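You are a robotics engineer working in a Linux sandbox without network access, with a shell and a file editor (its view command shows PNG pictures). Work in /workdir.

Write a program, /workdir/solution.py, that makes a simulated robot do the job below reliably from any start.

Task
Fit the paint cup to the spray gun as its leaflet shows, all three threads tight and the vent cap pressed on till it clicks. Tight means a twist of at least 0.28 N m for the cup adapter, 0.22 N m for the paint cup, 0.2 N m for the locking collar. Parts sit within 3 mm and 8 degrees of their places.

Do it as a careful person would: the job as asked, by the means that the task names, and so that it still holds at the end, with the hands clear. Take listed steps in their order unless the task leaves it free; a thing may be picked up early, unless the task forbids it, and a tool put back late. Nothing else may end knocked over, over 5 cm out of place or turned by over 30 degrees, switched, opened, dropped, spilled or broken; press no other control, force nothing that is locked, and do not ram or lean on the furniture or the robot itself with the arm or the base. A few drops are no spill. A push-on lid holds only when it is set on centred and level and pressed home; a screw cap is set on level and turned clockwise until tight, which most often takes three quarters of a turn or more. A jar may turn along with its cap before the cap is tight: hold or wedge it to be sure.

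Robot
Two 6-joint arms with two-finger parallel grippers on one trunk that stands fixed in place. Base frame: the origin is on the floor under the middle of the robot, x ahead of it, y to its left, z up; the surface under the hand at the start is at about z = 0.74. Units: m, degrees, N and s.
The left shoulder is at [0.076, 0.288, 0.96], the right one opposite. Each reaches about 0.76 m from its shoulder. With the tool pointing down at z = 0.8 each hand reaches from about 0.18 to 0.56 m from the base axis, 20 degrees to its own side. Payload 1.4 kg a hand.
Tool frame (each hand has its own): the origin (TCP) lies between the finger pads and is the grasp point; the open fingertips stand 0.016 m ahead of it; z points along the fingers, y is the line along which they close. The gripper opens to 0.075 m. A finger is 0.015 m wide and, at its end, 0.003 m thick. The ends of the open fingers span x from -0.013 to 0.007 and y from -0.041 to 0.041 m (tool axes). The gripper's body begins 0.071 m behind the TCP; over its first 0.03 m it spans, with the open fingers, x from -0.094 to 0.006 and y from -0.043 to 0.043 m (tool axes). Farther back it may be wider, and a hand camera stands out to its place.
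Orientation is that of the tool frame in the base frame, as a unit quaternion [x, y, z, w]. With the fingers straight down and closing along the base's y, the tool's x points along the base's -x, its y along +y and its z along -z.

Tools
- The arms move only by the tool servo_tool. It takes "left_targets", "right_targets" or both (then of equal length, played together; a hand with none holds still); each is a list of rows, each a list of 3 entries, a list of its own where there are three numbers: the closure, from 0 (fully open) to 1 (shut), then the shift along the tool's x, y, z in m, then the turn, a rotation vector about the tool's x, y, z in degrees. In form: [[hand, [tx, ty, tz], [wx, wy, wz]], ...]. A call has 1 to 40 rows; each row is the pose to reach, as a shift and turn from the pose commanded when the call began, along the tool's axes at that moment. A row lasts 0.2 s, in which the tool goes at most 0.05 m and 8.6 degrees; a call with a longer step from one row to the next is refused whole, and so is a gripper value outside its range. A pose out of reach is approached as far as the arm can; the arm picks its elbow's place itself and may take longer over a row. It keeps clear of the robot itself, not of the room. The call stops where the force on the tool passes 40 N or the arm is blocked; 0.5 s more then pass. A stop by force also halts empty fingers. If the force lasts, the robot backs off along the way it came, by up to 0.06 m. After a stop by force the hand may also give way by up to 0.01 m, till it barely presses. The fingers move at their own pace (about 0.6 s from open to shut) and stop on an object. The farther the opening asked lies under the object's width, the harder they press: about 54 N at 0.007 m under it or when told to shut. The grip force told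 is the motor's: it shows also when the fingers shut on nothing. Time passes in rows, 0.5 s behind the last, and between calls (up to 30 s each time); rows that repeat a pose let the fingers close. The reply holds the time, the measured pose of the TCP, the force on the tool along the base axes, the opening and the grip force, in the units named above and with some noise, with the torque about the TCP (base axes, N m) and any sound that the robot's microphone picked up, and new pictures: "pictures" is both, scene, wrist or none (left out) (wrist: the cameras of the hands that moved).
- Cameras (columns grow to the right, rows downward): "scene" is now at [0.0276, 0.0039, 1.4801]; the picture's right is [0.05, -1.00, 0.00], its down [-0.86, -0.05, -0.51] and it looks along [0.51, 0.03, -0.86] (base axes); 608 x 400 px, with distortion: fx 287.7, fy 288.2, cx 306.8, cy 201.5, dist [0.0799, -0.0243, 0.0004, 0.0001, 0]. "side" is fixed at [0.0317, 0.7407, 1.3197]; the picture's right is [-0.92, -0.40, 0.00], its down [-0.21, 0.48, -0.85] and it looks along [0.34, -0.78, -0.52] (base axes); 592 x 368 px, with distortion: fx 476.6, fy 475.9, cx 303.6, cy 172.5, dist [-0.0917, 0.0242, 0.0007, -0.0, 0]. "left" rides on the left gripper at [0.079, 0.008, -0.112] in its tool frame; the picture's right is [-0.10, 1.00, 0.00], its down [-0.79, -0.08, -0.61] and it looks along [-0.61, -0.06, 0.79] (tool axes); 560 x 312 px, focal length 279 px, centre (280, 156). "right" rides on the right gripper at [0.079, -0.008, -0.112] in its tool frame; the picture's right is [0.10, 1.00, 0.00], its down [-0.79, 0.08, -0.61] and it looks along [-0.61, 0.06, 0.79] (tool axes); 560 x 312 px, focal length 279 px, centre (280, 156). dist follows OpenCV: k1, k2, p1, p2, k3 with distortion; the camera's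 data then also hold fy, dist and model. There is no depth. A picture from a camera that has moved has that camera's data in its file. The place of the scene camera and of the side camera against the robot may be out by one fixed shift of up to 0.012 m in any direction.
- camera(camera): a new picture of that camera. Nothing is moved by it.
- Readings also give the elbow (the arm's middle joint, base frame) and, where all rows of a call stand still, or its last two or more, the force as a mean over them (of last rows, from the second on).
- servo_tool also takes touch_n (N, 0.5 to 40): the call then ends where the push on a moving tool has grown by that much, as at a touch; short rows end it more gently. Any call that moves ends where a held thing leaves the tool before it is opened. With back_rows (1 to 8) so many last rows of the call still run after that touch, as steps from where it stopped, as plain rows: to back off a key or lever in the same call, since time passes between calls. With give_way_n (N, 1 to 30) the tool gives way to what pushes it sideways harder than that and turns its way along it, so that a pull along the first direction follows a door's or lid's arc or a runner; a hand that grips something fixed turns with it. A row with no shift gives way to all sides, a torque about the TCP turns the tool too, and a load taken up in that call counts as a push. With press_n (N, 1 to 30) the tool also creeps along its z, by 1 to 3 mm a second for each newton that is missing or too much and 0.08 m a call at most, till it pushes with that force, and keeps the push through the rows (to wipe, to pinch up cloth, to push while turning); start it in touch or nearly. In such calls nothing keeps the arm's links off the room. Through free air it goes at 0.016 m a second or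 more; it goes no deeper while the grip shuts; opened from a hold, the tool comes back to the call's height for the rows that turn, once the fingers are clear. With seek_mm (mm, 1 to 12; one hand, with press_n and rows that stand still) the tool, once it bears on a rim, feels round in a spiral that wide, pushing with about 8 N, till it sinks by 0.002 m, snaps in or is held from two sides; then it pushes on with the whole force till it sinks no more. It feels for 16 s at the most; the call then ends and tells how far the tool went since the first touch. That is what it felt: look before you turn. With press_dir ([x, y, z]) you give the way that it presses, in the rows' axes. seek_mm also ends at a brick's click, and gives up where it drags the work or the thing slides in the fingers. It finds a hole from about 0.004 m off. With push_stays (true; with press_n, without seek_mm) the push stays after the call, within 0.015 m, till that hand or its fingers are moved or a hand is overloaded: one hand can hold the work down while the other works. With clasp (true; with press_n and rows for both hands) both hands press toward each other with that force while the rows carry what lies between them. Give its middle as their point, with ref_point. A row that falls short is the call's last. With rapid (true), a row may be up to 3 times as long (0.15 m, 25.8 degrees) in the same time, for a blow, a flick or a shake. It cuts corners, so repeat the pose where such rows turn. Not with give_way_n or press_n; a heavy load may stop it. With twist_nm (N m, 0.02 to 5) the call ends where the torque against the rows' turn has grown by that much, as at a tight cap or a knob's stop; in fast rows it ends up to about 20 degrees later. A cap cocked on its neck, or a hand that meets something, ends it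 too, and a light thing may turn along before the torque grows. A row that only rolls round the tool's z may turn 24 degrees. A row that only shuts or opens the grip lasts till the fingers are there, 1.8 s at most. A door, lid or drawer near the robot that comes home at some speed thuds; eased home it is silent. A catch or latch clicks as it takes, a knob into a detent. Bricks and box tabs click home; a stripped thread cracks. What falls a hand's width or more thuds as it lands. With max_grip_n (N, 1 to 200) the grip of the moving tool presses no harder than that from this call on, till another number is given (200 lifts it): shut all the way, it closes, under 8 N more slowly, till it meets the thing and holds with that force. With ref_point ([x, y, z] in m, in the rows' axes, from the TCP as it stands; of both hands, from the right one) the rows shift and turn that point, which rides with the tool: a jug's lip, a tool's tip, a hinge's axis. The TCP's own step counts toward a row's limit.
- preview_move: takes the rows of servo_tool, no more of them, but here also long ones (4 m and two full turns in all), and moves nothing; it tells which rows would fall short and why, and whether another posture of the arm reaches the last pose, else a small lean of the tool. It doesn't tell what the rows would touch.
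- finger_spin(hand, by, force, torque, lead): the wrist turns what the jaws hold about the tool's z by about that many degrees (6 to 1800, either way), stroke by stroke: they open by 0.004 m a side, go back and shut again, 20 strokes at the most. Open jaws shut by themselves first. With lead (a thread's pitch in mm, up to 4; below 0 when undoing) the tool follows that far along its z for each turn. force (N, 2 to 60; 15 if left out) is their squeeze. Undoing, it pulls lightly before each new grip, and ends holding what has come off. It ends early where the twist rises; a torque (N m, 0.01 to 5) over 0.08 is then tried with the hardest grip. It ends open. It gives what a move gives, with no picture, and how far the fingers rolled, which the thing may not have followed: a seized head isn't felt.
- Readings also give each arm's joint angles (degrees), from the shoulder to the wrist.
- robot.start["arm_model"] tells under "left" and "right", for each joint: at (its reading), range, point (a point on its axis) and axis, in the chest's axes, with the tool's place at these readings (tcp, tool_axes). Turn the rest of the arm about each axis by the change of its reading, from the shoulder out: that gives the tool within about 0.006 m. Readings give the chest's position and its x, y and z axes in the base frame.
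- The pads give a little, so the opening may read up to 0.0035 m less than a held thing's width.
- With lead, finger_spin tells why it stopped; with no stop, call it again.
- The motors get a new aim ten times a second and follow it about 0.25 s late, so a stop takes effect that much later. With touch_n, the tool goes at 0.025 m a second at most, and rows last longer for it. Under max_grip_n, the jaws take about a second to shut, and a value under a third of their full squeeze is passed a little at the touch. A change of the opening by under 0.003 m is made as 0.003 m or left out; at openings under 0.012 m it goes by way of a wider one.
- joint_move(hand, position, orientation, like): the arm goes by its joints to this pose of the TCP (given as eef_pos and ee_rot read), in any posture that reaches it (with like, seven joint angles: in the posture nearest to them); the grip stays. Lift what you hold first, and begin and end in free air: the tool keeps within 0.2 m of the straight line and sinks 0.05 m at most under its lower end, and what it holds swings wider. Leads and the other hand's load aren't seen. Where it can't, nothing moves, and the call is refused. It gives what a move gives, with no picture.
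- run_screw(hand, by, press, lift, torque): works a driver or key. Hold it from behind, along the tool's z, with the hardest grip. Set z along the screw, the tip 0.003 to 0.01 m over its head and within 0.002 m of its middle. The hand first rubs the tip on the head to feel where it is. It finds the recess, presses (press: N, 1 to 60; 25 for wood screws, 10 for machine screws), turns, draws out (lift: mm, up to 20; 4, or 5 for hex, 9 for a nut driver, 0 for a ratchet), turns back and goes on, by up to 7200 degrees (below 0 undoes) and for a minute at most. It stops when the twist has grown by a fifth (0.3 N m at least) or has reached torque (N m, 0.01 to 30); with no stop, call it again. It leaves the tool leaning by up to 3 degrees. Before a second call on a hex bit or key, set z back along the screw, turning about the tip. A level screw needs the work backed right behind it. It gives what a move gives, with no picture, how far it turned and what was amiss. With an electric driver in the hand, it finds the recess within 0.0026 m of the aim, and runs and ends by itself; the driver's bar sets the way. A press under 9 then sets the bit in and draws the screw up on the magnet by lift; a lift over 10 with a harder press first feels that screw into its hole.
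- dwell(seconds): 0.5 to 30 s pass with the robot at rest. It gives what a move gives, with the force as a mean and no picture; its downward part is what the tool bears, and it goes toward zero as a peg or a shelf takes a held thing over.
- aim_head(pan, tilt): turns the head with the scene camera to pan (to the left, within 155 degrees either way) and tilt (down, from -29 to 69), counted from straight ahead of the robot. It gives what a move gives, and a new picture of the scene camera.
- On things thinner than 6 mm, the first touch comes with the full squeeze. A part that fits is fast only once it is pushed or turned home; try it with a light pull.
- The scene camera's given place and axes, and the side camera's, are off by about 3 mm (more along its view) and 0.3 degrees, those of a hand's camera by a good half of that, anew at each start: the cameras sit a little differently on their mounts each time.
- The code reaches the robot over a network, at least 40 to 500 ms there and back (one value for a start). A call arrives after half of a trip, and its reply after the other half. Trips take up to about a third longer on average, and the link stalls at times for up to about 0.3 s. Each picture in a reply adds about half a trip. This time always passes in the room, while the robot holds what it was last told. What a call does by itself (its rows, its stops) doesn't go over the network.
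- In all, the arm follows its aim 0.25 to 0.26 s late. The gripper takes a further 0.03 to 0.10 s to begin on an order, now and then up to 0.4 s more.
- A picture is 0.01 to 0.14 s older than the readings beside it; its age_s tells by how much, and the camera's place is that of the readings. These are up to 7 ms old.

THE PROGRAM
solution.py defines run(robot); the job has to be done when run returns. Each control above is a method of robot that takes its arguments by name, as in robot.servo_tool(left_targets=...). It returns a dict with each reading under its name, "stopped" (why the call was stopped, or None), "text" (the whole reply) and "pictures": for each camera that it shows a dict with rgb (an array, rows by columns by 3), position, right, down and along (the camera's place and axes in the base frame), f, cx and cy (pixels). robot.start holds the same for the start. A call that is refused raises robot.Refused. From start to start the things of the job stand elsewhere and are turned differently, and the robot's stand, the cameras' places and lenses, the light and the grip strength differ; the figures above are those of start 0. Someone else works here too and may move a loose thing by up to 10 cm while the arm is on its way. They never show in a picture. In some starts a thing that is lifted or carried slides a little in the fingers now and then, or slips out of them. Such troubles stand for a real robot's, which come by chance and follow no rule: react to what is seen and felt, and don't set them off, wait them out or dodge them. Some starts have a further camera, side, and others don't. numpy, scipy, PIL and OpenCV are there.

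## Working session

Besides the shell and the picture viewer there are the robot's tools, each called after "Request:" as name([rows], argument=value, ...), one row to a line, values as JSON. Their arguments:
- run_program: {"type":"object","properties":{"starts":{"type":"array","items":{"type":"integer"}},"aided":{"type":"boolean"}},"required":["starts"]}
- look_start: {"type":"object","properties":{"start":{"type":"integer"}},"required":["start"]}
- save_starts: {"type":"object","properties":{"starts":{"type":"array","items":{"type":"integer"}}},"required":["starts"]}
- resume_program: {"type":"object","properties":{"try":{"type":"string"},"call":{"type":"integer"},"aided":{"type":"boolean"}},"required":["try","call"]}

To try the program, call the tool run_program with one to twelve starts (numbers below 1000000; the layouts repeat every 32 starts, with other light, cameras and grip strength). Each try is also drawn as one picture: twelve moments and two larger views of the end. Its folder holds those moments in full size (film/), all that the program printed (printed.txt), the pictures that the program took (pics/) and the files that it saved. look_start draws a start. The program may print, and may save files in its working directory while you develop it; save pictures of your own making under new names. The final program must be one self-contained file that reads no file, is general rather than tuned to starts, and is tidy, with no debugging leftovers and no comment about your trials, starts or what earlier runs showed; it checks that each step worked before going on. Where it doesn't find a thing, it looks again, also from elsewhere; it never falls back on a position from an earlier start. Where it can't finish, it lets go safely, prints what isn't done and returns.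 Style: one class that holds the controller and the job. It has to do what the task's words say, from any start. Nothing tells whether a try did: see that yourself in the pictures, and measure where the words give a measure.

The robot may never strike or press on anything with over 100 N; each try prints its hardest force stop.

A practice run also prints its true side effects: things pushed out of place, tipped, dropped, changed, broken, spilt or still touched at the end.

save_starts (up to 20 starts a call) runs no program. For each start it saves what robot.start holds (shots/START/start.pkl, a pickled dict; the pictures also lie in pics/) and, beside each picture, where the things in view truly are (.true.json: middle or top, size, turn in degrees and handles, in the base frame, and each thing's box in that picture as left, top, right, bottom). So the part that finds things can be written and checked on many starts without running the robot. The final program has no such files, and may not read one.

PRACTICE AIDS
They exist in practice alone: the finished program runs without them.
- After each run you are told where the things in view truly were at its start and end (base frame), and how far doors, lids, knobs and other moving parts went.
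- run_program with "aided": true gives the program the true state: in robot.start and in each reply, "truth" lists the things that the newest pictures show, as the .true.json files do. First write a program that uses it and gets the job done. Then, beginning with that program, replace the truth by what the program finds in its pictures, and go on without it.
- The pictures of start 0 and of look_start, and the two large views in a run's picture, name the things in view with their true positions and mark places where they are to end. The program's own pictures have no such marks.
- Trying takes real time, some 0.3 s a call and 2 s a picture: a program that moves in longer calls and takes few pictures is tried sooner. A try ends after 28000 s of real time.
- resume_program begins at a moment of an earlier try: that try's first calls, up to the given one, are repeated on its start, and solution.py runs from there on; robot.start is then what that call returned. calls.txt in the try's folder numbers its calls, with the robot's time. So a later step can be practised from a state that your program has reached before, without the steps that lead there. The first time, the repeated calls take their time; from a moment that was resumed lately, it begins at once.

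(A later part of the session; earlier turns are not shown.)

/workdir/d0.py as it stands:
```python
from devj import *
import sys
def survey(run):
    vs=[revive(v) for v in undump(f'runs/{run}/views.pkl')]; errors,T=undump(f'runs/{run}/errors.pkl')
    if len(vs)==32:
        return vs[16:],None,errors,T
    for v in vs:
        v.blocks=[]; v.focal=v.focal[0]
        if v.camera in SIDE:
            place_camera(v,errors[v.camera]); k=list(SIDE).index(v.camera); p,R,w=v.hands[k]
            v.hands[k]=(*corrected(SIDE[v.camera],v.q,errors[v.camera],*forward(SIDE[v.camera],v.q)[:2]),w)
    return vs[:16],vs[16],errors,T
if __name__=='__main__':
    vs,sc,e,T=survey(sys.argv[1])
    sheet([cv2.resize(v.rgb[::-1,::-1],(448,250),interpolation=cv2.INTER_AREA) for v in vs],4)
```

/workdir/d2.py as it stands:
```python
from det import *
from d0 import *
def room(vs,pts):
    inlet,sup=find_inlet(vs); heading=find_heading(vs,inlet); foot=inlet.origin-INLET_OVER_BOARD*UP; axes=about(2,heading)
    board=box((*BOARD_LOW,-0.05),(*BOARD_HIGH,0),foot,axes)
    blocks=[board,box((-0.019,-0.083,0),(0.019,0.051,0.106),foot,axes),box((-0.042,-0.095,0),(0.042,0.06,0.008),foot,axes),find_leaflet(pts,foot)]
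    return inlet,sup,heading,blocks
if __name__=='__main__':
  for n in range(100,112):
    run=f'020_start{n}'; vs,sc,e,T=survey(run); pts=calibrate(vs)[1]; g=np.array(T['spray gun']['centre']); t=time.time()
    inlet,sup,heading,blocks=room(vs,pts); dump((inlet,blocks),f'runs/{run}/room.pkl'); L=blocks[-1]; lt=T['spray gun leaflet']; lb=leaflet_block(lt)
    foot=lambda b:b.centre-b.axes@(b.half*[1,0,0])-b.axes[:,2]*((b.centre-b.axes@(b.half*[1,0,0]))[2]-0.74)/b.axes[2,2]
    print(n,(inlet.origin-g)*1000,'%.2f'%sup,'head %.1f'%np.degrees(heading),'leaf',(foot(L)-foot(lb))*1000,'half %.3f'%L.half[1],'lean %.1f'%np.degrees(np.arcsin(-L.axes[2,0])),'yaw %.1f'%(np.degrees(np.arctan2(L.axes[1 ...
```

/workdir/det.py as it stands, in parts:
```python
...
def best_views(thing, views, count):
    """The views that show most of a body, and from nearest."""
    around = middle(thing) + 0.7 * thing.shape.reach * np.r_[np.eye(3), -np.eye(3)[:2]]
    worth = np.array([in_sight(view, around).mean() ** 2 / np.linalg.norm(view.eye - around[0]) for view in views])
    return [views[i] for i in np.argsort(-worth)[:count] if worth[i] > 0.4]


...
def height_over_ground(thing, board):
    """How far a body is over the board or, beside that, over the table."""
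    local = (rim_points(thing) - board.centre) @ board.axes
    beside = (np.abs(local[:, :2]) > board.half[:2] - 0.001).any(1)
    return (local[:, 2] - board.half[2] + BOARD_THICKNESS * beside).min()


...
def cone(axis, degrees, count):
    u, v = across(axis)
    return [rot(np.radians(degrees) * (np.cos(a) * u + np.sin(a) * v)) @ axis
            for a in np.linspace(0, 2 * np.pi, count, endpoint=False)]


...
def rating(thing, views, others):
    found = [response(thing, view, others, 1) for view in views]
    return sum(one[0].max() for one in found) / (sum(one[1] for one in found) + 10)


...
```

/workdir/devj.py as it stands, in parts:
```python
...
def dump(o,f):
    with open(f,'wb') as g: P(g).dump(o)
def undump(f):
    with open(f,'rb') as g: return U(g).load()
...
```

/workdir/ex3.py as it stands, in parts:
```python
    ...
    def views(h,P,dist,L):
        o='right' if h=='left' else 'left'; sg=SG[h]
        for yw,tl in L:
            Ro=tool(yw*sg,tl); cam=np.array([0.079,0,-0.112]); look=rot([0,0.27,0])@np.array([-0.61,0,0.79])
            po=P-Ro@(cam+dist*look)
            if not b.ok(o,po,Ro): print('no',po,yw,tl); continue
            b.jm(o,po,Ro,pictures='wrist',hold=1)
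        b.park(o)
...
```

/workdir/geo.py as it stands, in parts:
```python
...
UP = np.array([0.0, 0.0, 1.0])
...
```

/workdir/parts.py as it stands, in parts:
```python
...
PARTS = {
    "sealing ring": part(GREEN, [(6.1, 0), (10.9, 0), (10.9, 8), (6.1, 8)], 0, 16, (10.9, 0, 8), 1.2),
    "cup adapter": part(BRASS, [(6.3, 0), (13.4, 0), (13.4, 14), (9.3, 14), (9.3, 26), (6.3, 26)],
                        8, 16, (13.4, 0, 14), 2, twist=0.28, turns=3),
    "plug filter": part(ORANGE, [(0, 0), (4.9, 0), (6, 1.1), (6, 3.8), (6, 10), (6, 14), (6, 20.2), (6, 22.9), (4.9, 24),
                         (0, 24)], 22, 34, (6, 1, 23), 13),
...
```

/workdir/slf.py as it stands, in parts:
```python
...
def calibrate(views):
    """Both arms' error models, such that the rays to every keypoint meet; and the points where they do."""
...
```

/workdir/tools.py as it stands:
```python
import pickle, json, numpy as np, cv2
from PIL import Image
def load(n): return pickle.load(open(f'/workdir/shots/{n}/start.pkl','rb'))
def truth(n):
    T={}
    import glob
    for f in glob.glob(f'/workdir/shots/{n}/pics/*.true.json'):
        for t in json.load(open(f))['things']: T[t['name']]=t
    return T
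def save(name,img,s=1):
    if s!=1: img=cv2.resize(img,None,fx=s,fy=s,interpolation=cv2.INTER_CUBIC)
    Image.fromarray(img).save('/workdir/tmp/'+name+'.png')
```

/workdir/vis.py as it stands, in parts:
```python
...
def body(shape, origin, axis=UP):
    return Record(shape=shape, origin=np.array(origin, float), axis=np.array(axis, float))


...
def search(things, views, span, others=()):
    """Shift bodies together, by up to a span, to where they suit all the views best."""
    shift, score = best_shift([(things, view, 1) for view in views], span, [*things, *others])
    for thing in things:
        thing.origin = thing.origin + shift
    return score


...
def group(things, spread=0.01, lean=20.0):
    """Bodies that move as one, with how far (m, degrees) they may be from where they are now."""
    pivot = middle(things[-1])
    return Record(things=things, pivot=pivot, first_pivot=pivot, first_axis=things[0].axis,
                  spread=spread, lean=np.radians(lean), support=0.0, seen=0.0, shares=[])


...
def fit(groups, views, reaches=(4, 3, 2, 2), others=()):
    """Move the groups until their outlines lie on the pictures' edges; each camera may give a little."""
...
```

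```bash
cd /workdir
cat > d7.py <<'EOF'
from det import *
from d0 import *
from d2 import room
from tools import truth
import glob
RUNS=sorted(r[5:] for r in glob.glob('runs/020_*')+glob.glob('runs/021_*'))
def sphere(step,low=0,high=180):
    return [a for t in np.arange(low,high+1,step) for a in cone(UP,t,max(1,int(round(360*np.sin(np.radians(t))/step))))]
def scene(run):
    vs,sc,e,T=survey(run); T={**truth(int(run.split('start')[1])%32),**T}
    inlet,blocks,ref=undump(f'runs/{run}/ref.pkl')
    for v in vs: v.blocks=blocks
    return vs,inlet,blocks,ref,T,e
if __name__=='__main__':
  for run in RUNS[int(sys.argv[1])::2]:
    vs,sc,e,T=survey(run); T={**truth(int(run.split('start')[1])%32),**T}
    pts=undump(f'runs/{run}/points.pkl') if os.path.exists(f'runs/{run}/points.pkl') else calibrate(vs)[1]
    inlet,sup,heading,blocks=room(vs,pts); g=np.array(T['spray gun']['centre']); off=inlet.origin-g-[0,0.017,0.046]
    for v in vs: v.blocks=blocks
    ref={}; out=[]
    for k,kit in PARTS.items():
        sh=kit.shape; c=np.array(T[k]['centre'])+off; near=best_views(body(sh,c-sh.middle*UP),vs,6); t=T[k]['tilt']
        cands=[]
        for a in cone(UP,t,1 if t in(0,180) else int(10+50*np.sin(np.radians(t)))):
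            b=body(sh,c-sh.middle*a,a); b.score=search([b],near,0.006) if near else 0; cands.append(b)
        b=max(cands,key=lambda b:b.score)
        if near: fit([group([b],0.003,4)],near); b.score=rating(b,near,[])
        ref[k]=b; out.append(f"{k.split()[-1][:4]} {t} n{len(near)} {b.score:.2f} h{height_over_ground(b,blocks[0])*1000:.1f}")
    dump((inlet,blocks,ref),f'runs/{run}/ref.pkl'); print(run[9:],len(pts),off*1000,'%.2f'%sup,'|'.join(out),flush=True)
EOF
export OMP_NUM_THREADS=1; python3 d7.py 0 > tmp/a.txt & python3 d7.py 1 > tmp/b.txt; wait; sort tmp/a.txt tmp/b.txt
```

```text
100 1120 [-1.3  0.  -1.9] 0.55 ring 0 n6 0.81 h-0.9|adap 0 n6 0.72 h-1.0|filt 0 n4 0.76 h0.7|cup 0 n5 0.63 h1.2|line 0 n4 0.62 h0.2|stra 0 n6 0.89 h-0.3|lid 0 n5 0.79 h0.3|coll 0 n6 0.82 h-0.7|cap 0 n6 0.85 h-1.3
101 1465 [-2.7 -0.7 -3.7] 0.59 ring 0 n6 0.79 h-1.5|adap 0 n5 0.72 h-2.1|filt 0 n3 0.52 h-3.3|cup 70 n6 0.52 h-3.4|line 17 n5 0.61 h-3.8|stra 21 n6 0.77 h-1.8|lid 0 n5 0.74 h-2.7|coll 0 n6 0.72 h-1.1|cap 0 n6 0.75 h0.7
102 938 [-2.8 -1.4 -3.3] 0.57 ring 0 n5 0.84 h0.9|adap 0 n6 0.71 h2.7|filt 0 n4 0.56 h-0.8|cup 0 n6 0.22 h1.4|line 0 n6 0.69 h0.2|stra 25 n6 0.85 h2.9|lid 25 n4 0.63 h1.7|coll 0 n3 0.71 h1.3|cap 0 n6 0.82 h-2.1
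103 608 [-1.7  0.1 -6.2] 0.49 ring 0 n6 0.75 h1.9|adap 0 n3 0.65 h0.4|filt 0 n5 0.48 h-1.2|cup 90 n5 0.52 h-3.3|line 0 n6 0.55 h-1.5|stra 0 n6 0.91 h-0.4|lid 0 n6 0.68 h1.8|coll 0 n6 0.78 h-1.4|cap 180 n6 0.91 h0.1
104 780 [-3.1  0.5 -3.5] 0.57 ring 0 n6 0.78 h1.8|adap 0 n6 0.70 h-1.1|filt 0 n6 0.72 h2.7|cup 0 n4 0.56 h0.7|line 18 n6 0.67 h4.1|stra 21 n5 0.80 h-3.3|lid 0 n6 0.76 h-2.4|coll 13 n5 0.71 h3.1|cap 0 n6 0.79 h1.7
105 763 [-2.9  0.8 -3.3] 0.56 ring 0 n5 0.76 h-2.2|adap 0 n6 0.71 h-2.9|filt 90 n6 0.38 h-1.4|cup 0 n4 0.69 h0.4|line 0 n6 0.66 h-0.3|stra 23 n3 0.78 h0.6|lid 0 n6 0.75 h-0.4|coll 0 n6 0.80 h-3.0|cap 0 n5 0.83 h0.4
106 1046 [-2.1  1.2 -3.2] 0.48 ring 0 n5 0.86 h0.1|adap 0 n3 0.72 h-0.5|filt 0 n5 0.70 h-0.4|cup 0 n4 0.66 h2.7|line 15 n6 0.69 h-2.3|stra 0 n4 0.81 h1.4|lid 0 n6 0.70 h1.9|coll 0 n3 0.81 h-1.5|cap 0 n6 0.74 h-0.0
107 1298 [-3.3  0.6 -4.6] 0.57 ring 0 n6 0.83 h0.0|adap 0 n6 0.75 h-0.0|filt 0 n5 0.72 h0.5|cup 0 n6 0.72 h-0.1|line 21 n5 0.52 h-2.5|stra 0 n6 0.82 h-1.1|lid 23 n5 0.64 h-4.3|coll 0 n6 0.80 h0.7|cap 0 n6 0.81 h-1.1
108 786 [-2.1  0.4 -4.8] 0.61 ring 0 n6 0.83 h2.5|adap 21 n6 0.43 h-1.7|filt 0 n6 0.69 h0.9|cup 0 n5 0.62 h1.6|line 0 n1 0.53 h-1.7|stra 0 n6 0.89 h0.3|lid 0 n6 0.77 h2.0|coll 0 n6 0.85 h1.7|cap 0 n5 0.81 h0.5
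109 991 [-3.3 -1.3 -3.3] 0.55 ring 0 n5 0.69 h0.7|adap 0 n4 0.60 h-1.6|filt 0 n4 0.61 h-3.0|cup 0 n6 0.65 h0.5|line 0 n6 0.65 h2.2|stra 0 n5 0.80 h1.0|lid 23 n6 0.73 h3.3|coll 0 n4 0.77 h-3.0|cap 0 n6 0.79 h-2.0
110 1200 [-1.5  2.5 -1.6] 0.51 ring 37 n6 0.54 h-3.1|adap 23 n5 0.64 h3.2|filt 0 n4 0.59 h1.4|cup 0 n5 0.52 h1.0|line 0 n6 0.79 h-1.8|stra 0 n5 0.87 h1.0|lid 0 n6 0.76 h-2.6|coll 0 n6 0.75 h-0.7|cap 0 n5 0.73 h-0.7
111 1573 [-1.8 -0.7 -3.5] 0.53 ring 0 n6 0.68 h-1.6|adap 0 n6 0.73 h0.0|filt 0 n6 0.55 h0.7|cup 0 n5 0.63 h-1.7|line 0 n4 0.64 h-0.6|stra 0 n6 0.87 h-2.4|lid 0 n6 0.75 h0.0|coll 0 n6 0.75 h0.3|cap 0 n1 0.32 h-0.4
128 871 [-2.7  1.1 -1.8] 0.49 ring 33 n6 0.81 h1.3|adap 0 n6 0.62 h-1.8|filt 0 n6 0.68 h0.8|cup 0 n6 0.56 h-1.0|line 0 n6 0.69 h-0.7|stra 0 n6 0.73 h0.7|lid 0 n4 0.57 h-1.7|coll 0 n6 0.76 h0.0|cap 31 n6 0.65 h-1.9
130 1319 [-3.4 -1.7 -1.4] 0.42 ring 0 n6 0.74 h0.5|adap 0 n6 0.74 h0.9|filt 0 n6 0.67 h-1.6|cup 90 n6 0.42 h-1.1|line 0 n5 0.64 h-2.6|stra 0 n6 0.81 h0.6|lid 0 n6 0.76 h1.9|coll 0 n6 0.72 h0.6|cap 0 n6 0.73 h0.2
131 1238 [-2.3 -0.3 -1.6] 0.48 ring 30 n2 0.68 h3.9|adap 0 n6 0.64 h-1.0|filt 0 n6 0.60 h-1.0|cup 0 n6 0.49 h-0.2|line 20 n6 0.61 h2.1|stra 0 n6 0.70 h1.9|lid 0 n6 0.63 h0.6|coll 0 n6 0.72 h-2.2|cap 0 n6 0.73 h-1.5
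146 1024 [-4.   0.5 -1.9] 0.43 ring 0 n6 0.83 h0.8|adap 0 n5 0.58 h-1.9|filt 0 n6 0.60 h-0.9|cup 0 n6 0.72 h2.4|line 0 n6 0.72 h-0.8|stra 0 n6 0.86 h-1.7|lid 21 n6 0.72 h-1.1|coll 0 n5 0.76 h-3.1|cap 0 n1 0.02 h0.0
149 1201 [-0.7  0.3 -6.4] 0.43 ring 0 n6 0.84 h2.1|adap 0 n6 0.70 h-0.0|filt 0 n6 0.62 h1.6|cup 0 n6 0.67 h-0.2|line 0 n6 0.71 h1.9|stra 0 n1 0.20 h-1.6|lid 0 n6 0.74 h1.1|coll 0 n6 0.83 h-1.2|cap 90 n5 0.56 h0.1
151 767 [-2.2  0.3 -3.4] 0.52 ring 0 n6 0.59 h-1.7|adap 0 n6 0.68 h-1.6|filt 0 n6 0.63 h0.6|cup 0 n6 0.58 h1.7|line 0 n5 0.57 h-1.1|stra 0 n6 0.83 h-0.6|lid 0 n6 0.67 h1.3|coll 0 n6 0.67 h2.8|cap 180 n5 0.83 h3.7
154 1032 [-1.9  1.  -1.9] 0.50 ring 0 n6 0.77 h-2.5|adap 0 n6 0.58 h-1.0|filt 0 n6 0.74 h-1.2|cup 60 n4 0.40 h1.7|line 15 n6 0.65 h-2.7|stra 0 n6 0.85 h-0.7|lid 0 n6 0.77 h-0.1|coll 0 n6 0.71 h1.7|cap 180 n6 0.84 h4.4
155 1171 [-1.9 -0.7 -3.9] 0.55 ring 0 n6 0.83 h-0.4|adap 0 n6 0.62 h-0.1|filt 0 n6 0.71 h0.5|cup 90 n6 0.50 h-4.2|line 0 n6 0.63 h-2.4|stra 19 n6 0.89 h1.2|lid 0 n6 0.73 h-0.4|coll 0 n6 0.66 h0.8|cap 0 n6 0.81 h-0.9
156 1122 [-5.6  1.9 -1.6] 0.43 ring 37 n6 0.82 h-0.6|adap 0 n6 0.75 h-1.3|filt 0 n6 0.67 h-2.6|cup 90 n6 0.41 h-3.5|line 0 n6 0.65 h0.1|stra 0 n3 0.64 h-2.7|lid 0 n6 0.70 h0.6|coll 0 n5 0.78 h-3.2|cap 0 n6 0.75 h-1.5
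157 1663 [-3.8  1.  -5.2] 0.44 ring 0 n6 0.66 h-0.8|adap 0 n6 0.67 h0.8|filt 0 n6 0.60 h0.8|cup 90 n6 0.43 h-5.5|line 0 n6 0.62 h0.8|stra 0 n6 0.78 h0.3|lid 0 n2 0.32 h-3.5|coll 0 n6 0.75 h-1.2|cap 0 n6 0.67 h-2.2
```

```bash
cd /workdir && ls && wc -l *.py
```

```text
__pycache__
b.sh
ba.py
build.sh
c1.py
cal.py
d0.py
d1.py
d2.py
d3.py
d4.py
d5.py
d6.py
d7.py
det.py
dev.py
devj.py
dv.py
ex1.py
ex10.py
ex2.py
ex3.py
ex4.py
ex5.py
ex6.py
ex7.py
ex8.py
ex9.py
fd.py
fitk.py
geo.py
job.py
k1.py
kin.py
lg.sh
lib.py
m1.py
m2.py
m3.py
m4.py
m5.py
old
parts.py
pics
prof.py
runs
shots
slf.py
sm.sh
solution.py
start0
t1.py
t10.py
t2.py
t3.py
t4.py
t5.py
t6.py
t7.py
t8.py
t9.py
tcal.py
tmp
tools.py
vis.py
    76 ba.py
    32 c1.py
    61 cal.py
    15 d0.py
    14 d1.py
    13 d2.py
    15 d3.py
    19 d4.py
    12 d5.py
    11 d6.py
    29 d7.py
   171 det.py
    32 dev.py
    87 devj.py
    25 dv.py
    16 ex1.py
     7 ex10.py
    23 ex2.py
    47 ex3.py
    29 ex4.py
    17 ex5.py
    33 ex6.py
    36 ex7.py
    17 ex8.py
    20 ex9.py
    64 fd.py
    42 fitk.py
   162 geo.py
   639 job.py
    12 k1.py
    34 kin.py
   108 lib.py
     8 m1.py
    19 m2.py
    19 m3.py
    11 m4.py
     7 m5.py
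    41 parts.py
    12 prof.py
   113 slf.py
  1562 solution.py
    23 t1.py
    16 t10.py
    26 t2.py
     8 t3.py
    18 t4.py
    16 t5.py
    18 t6.py
    21 t7.py
    10 t8.py
    17 t9.py
    22 tcal.py
    12 tools.py
   350 vis.py
  4267 total
```

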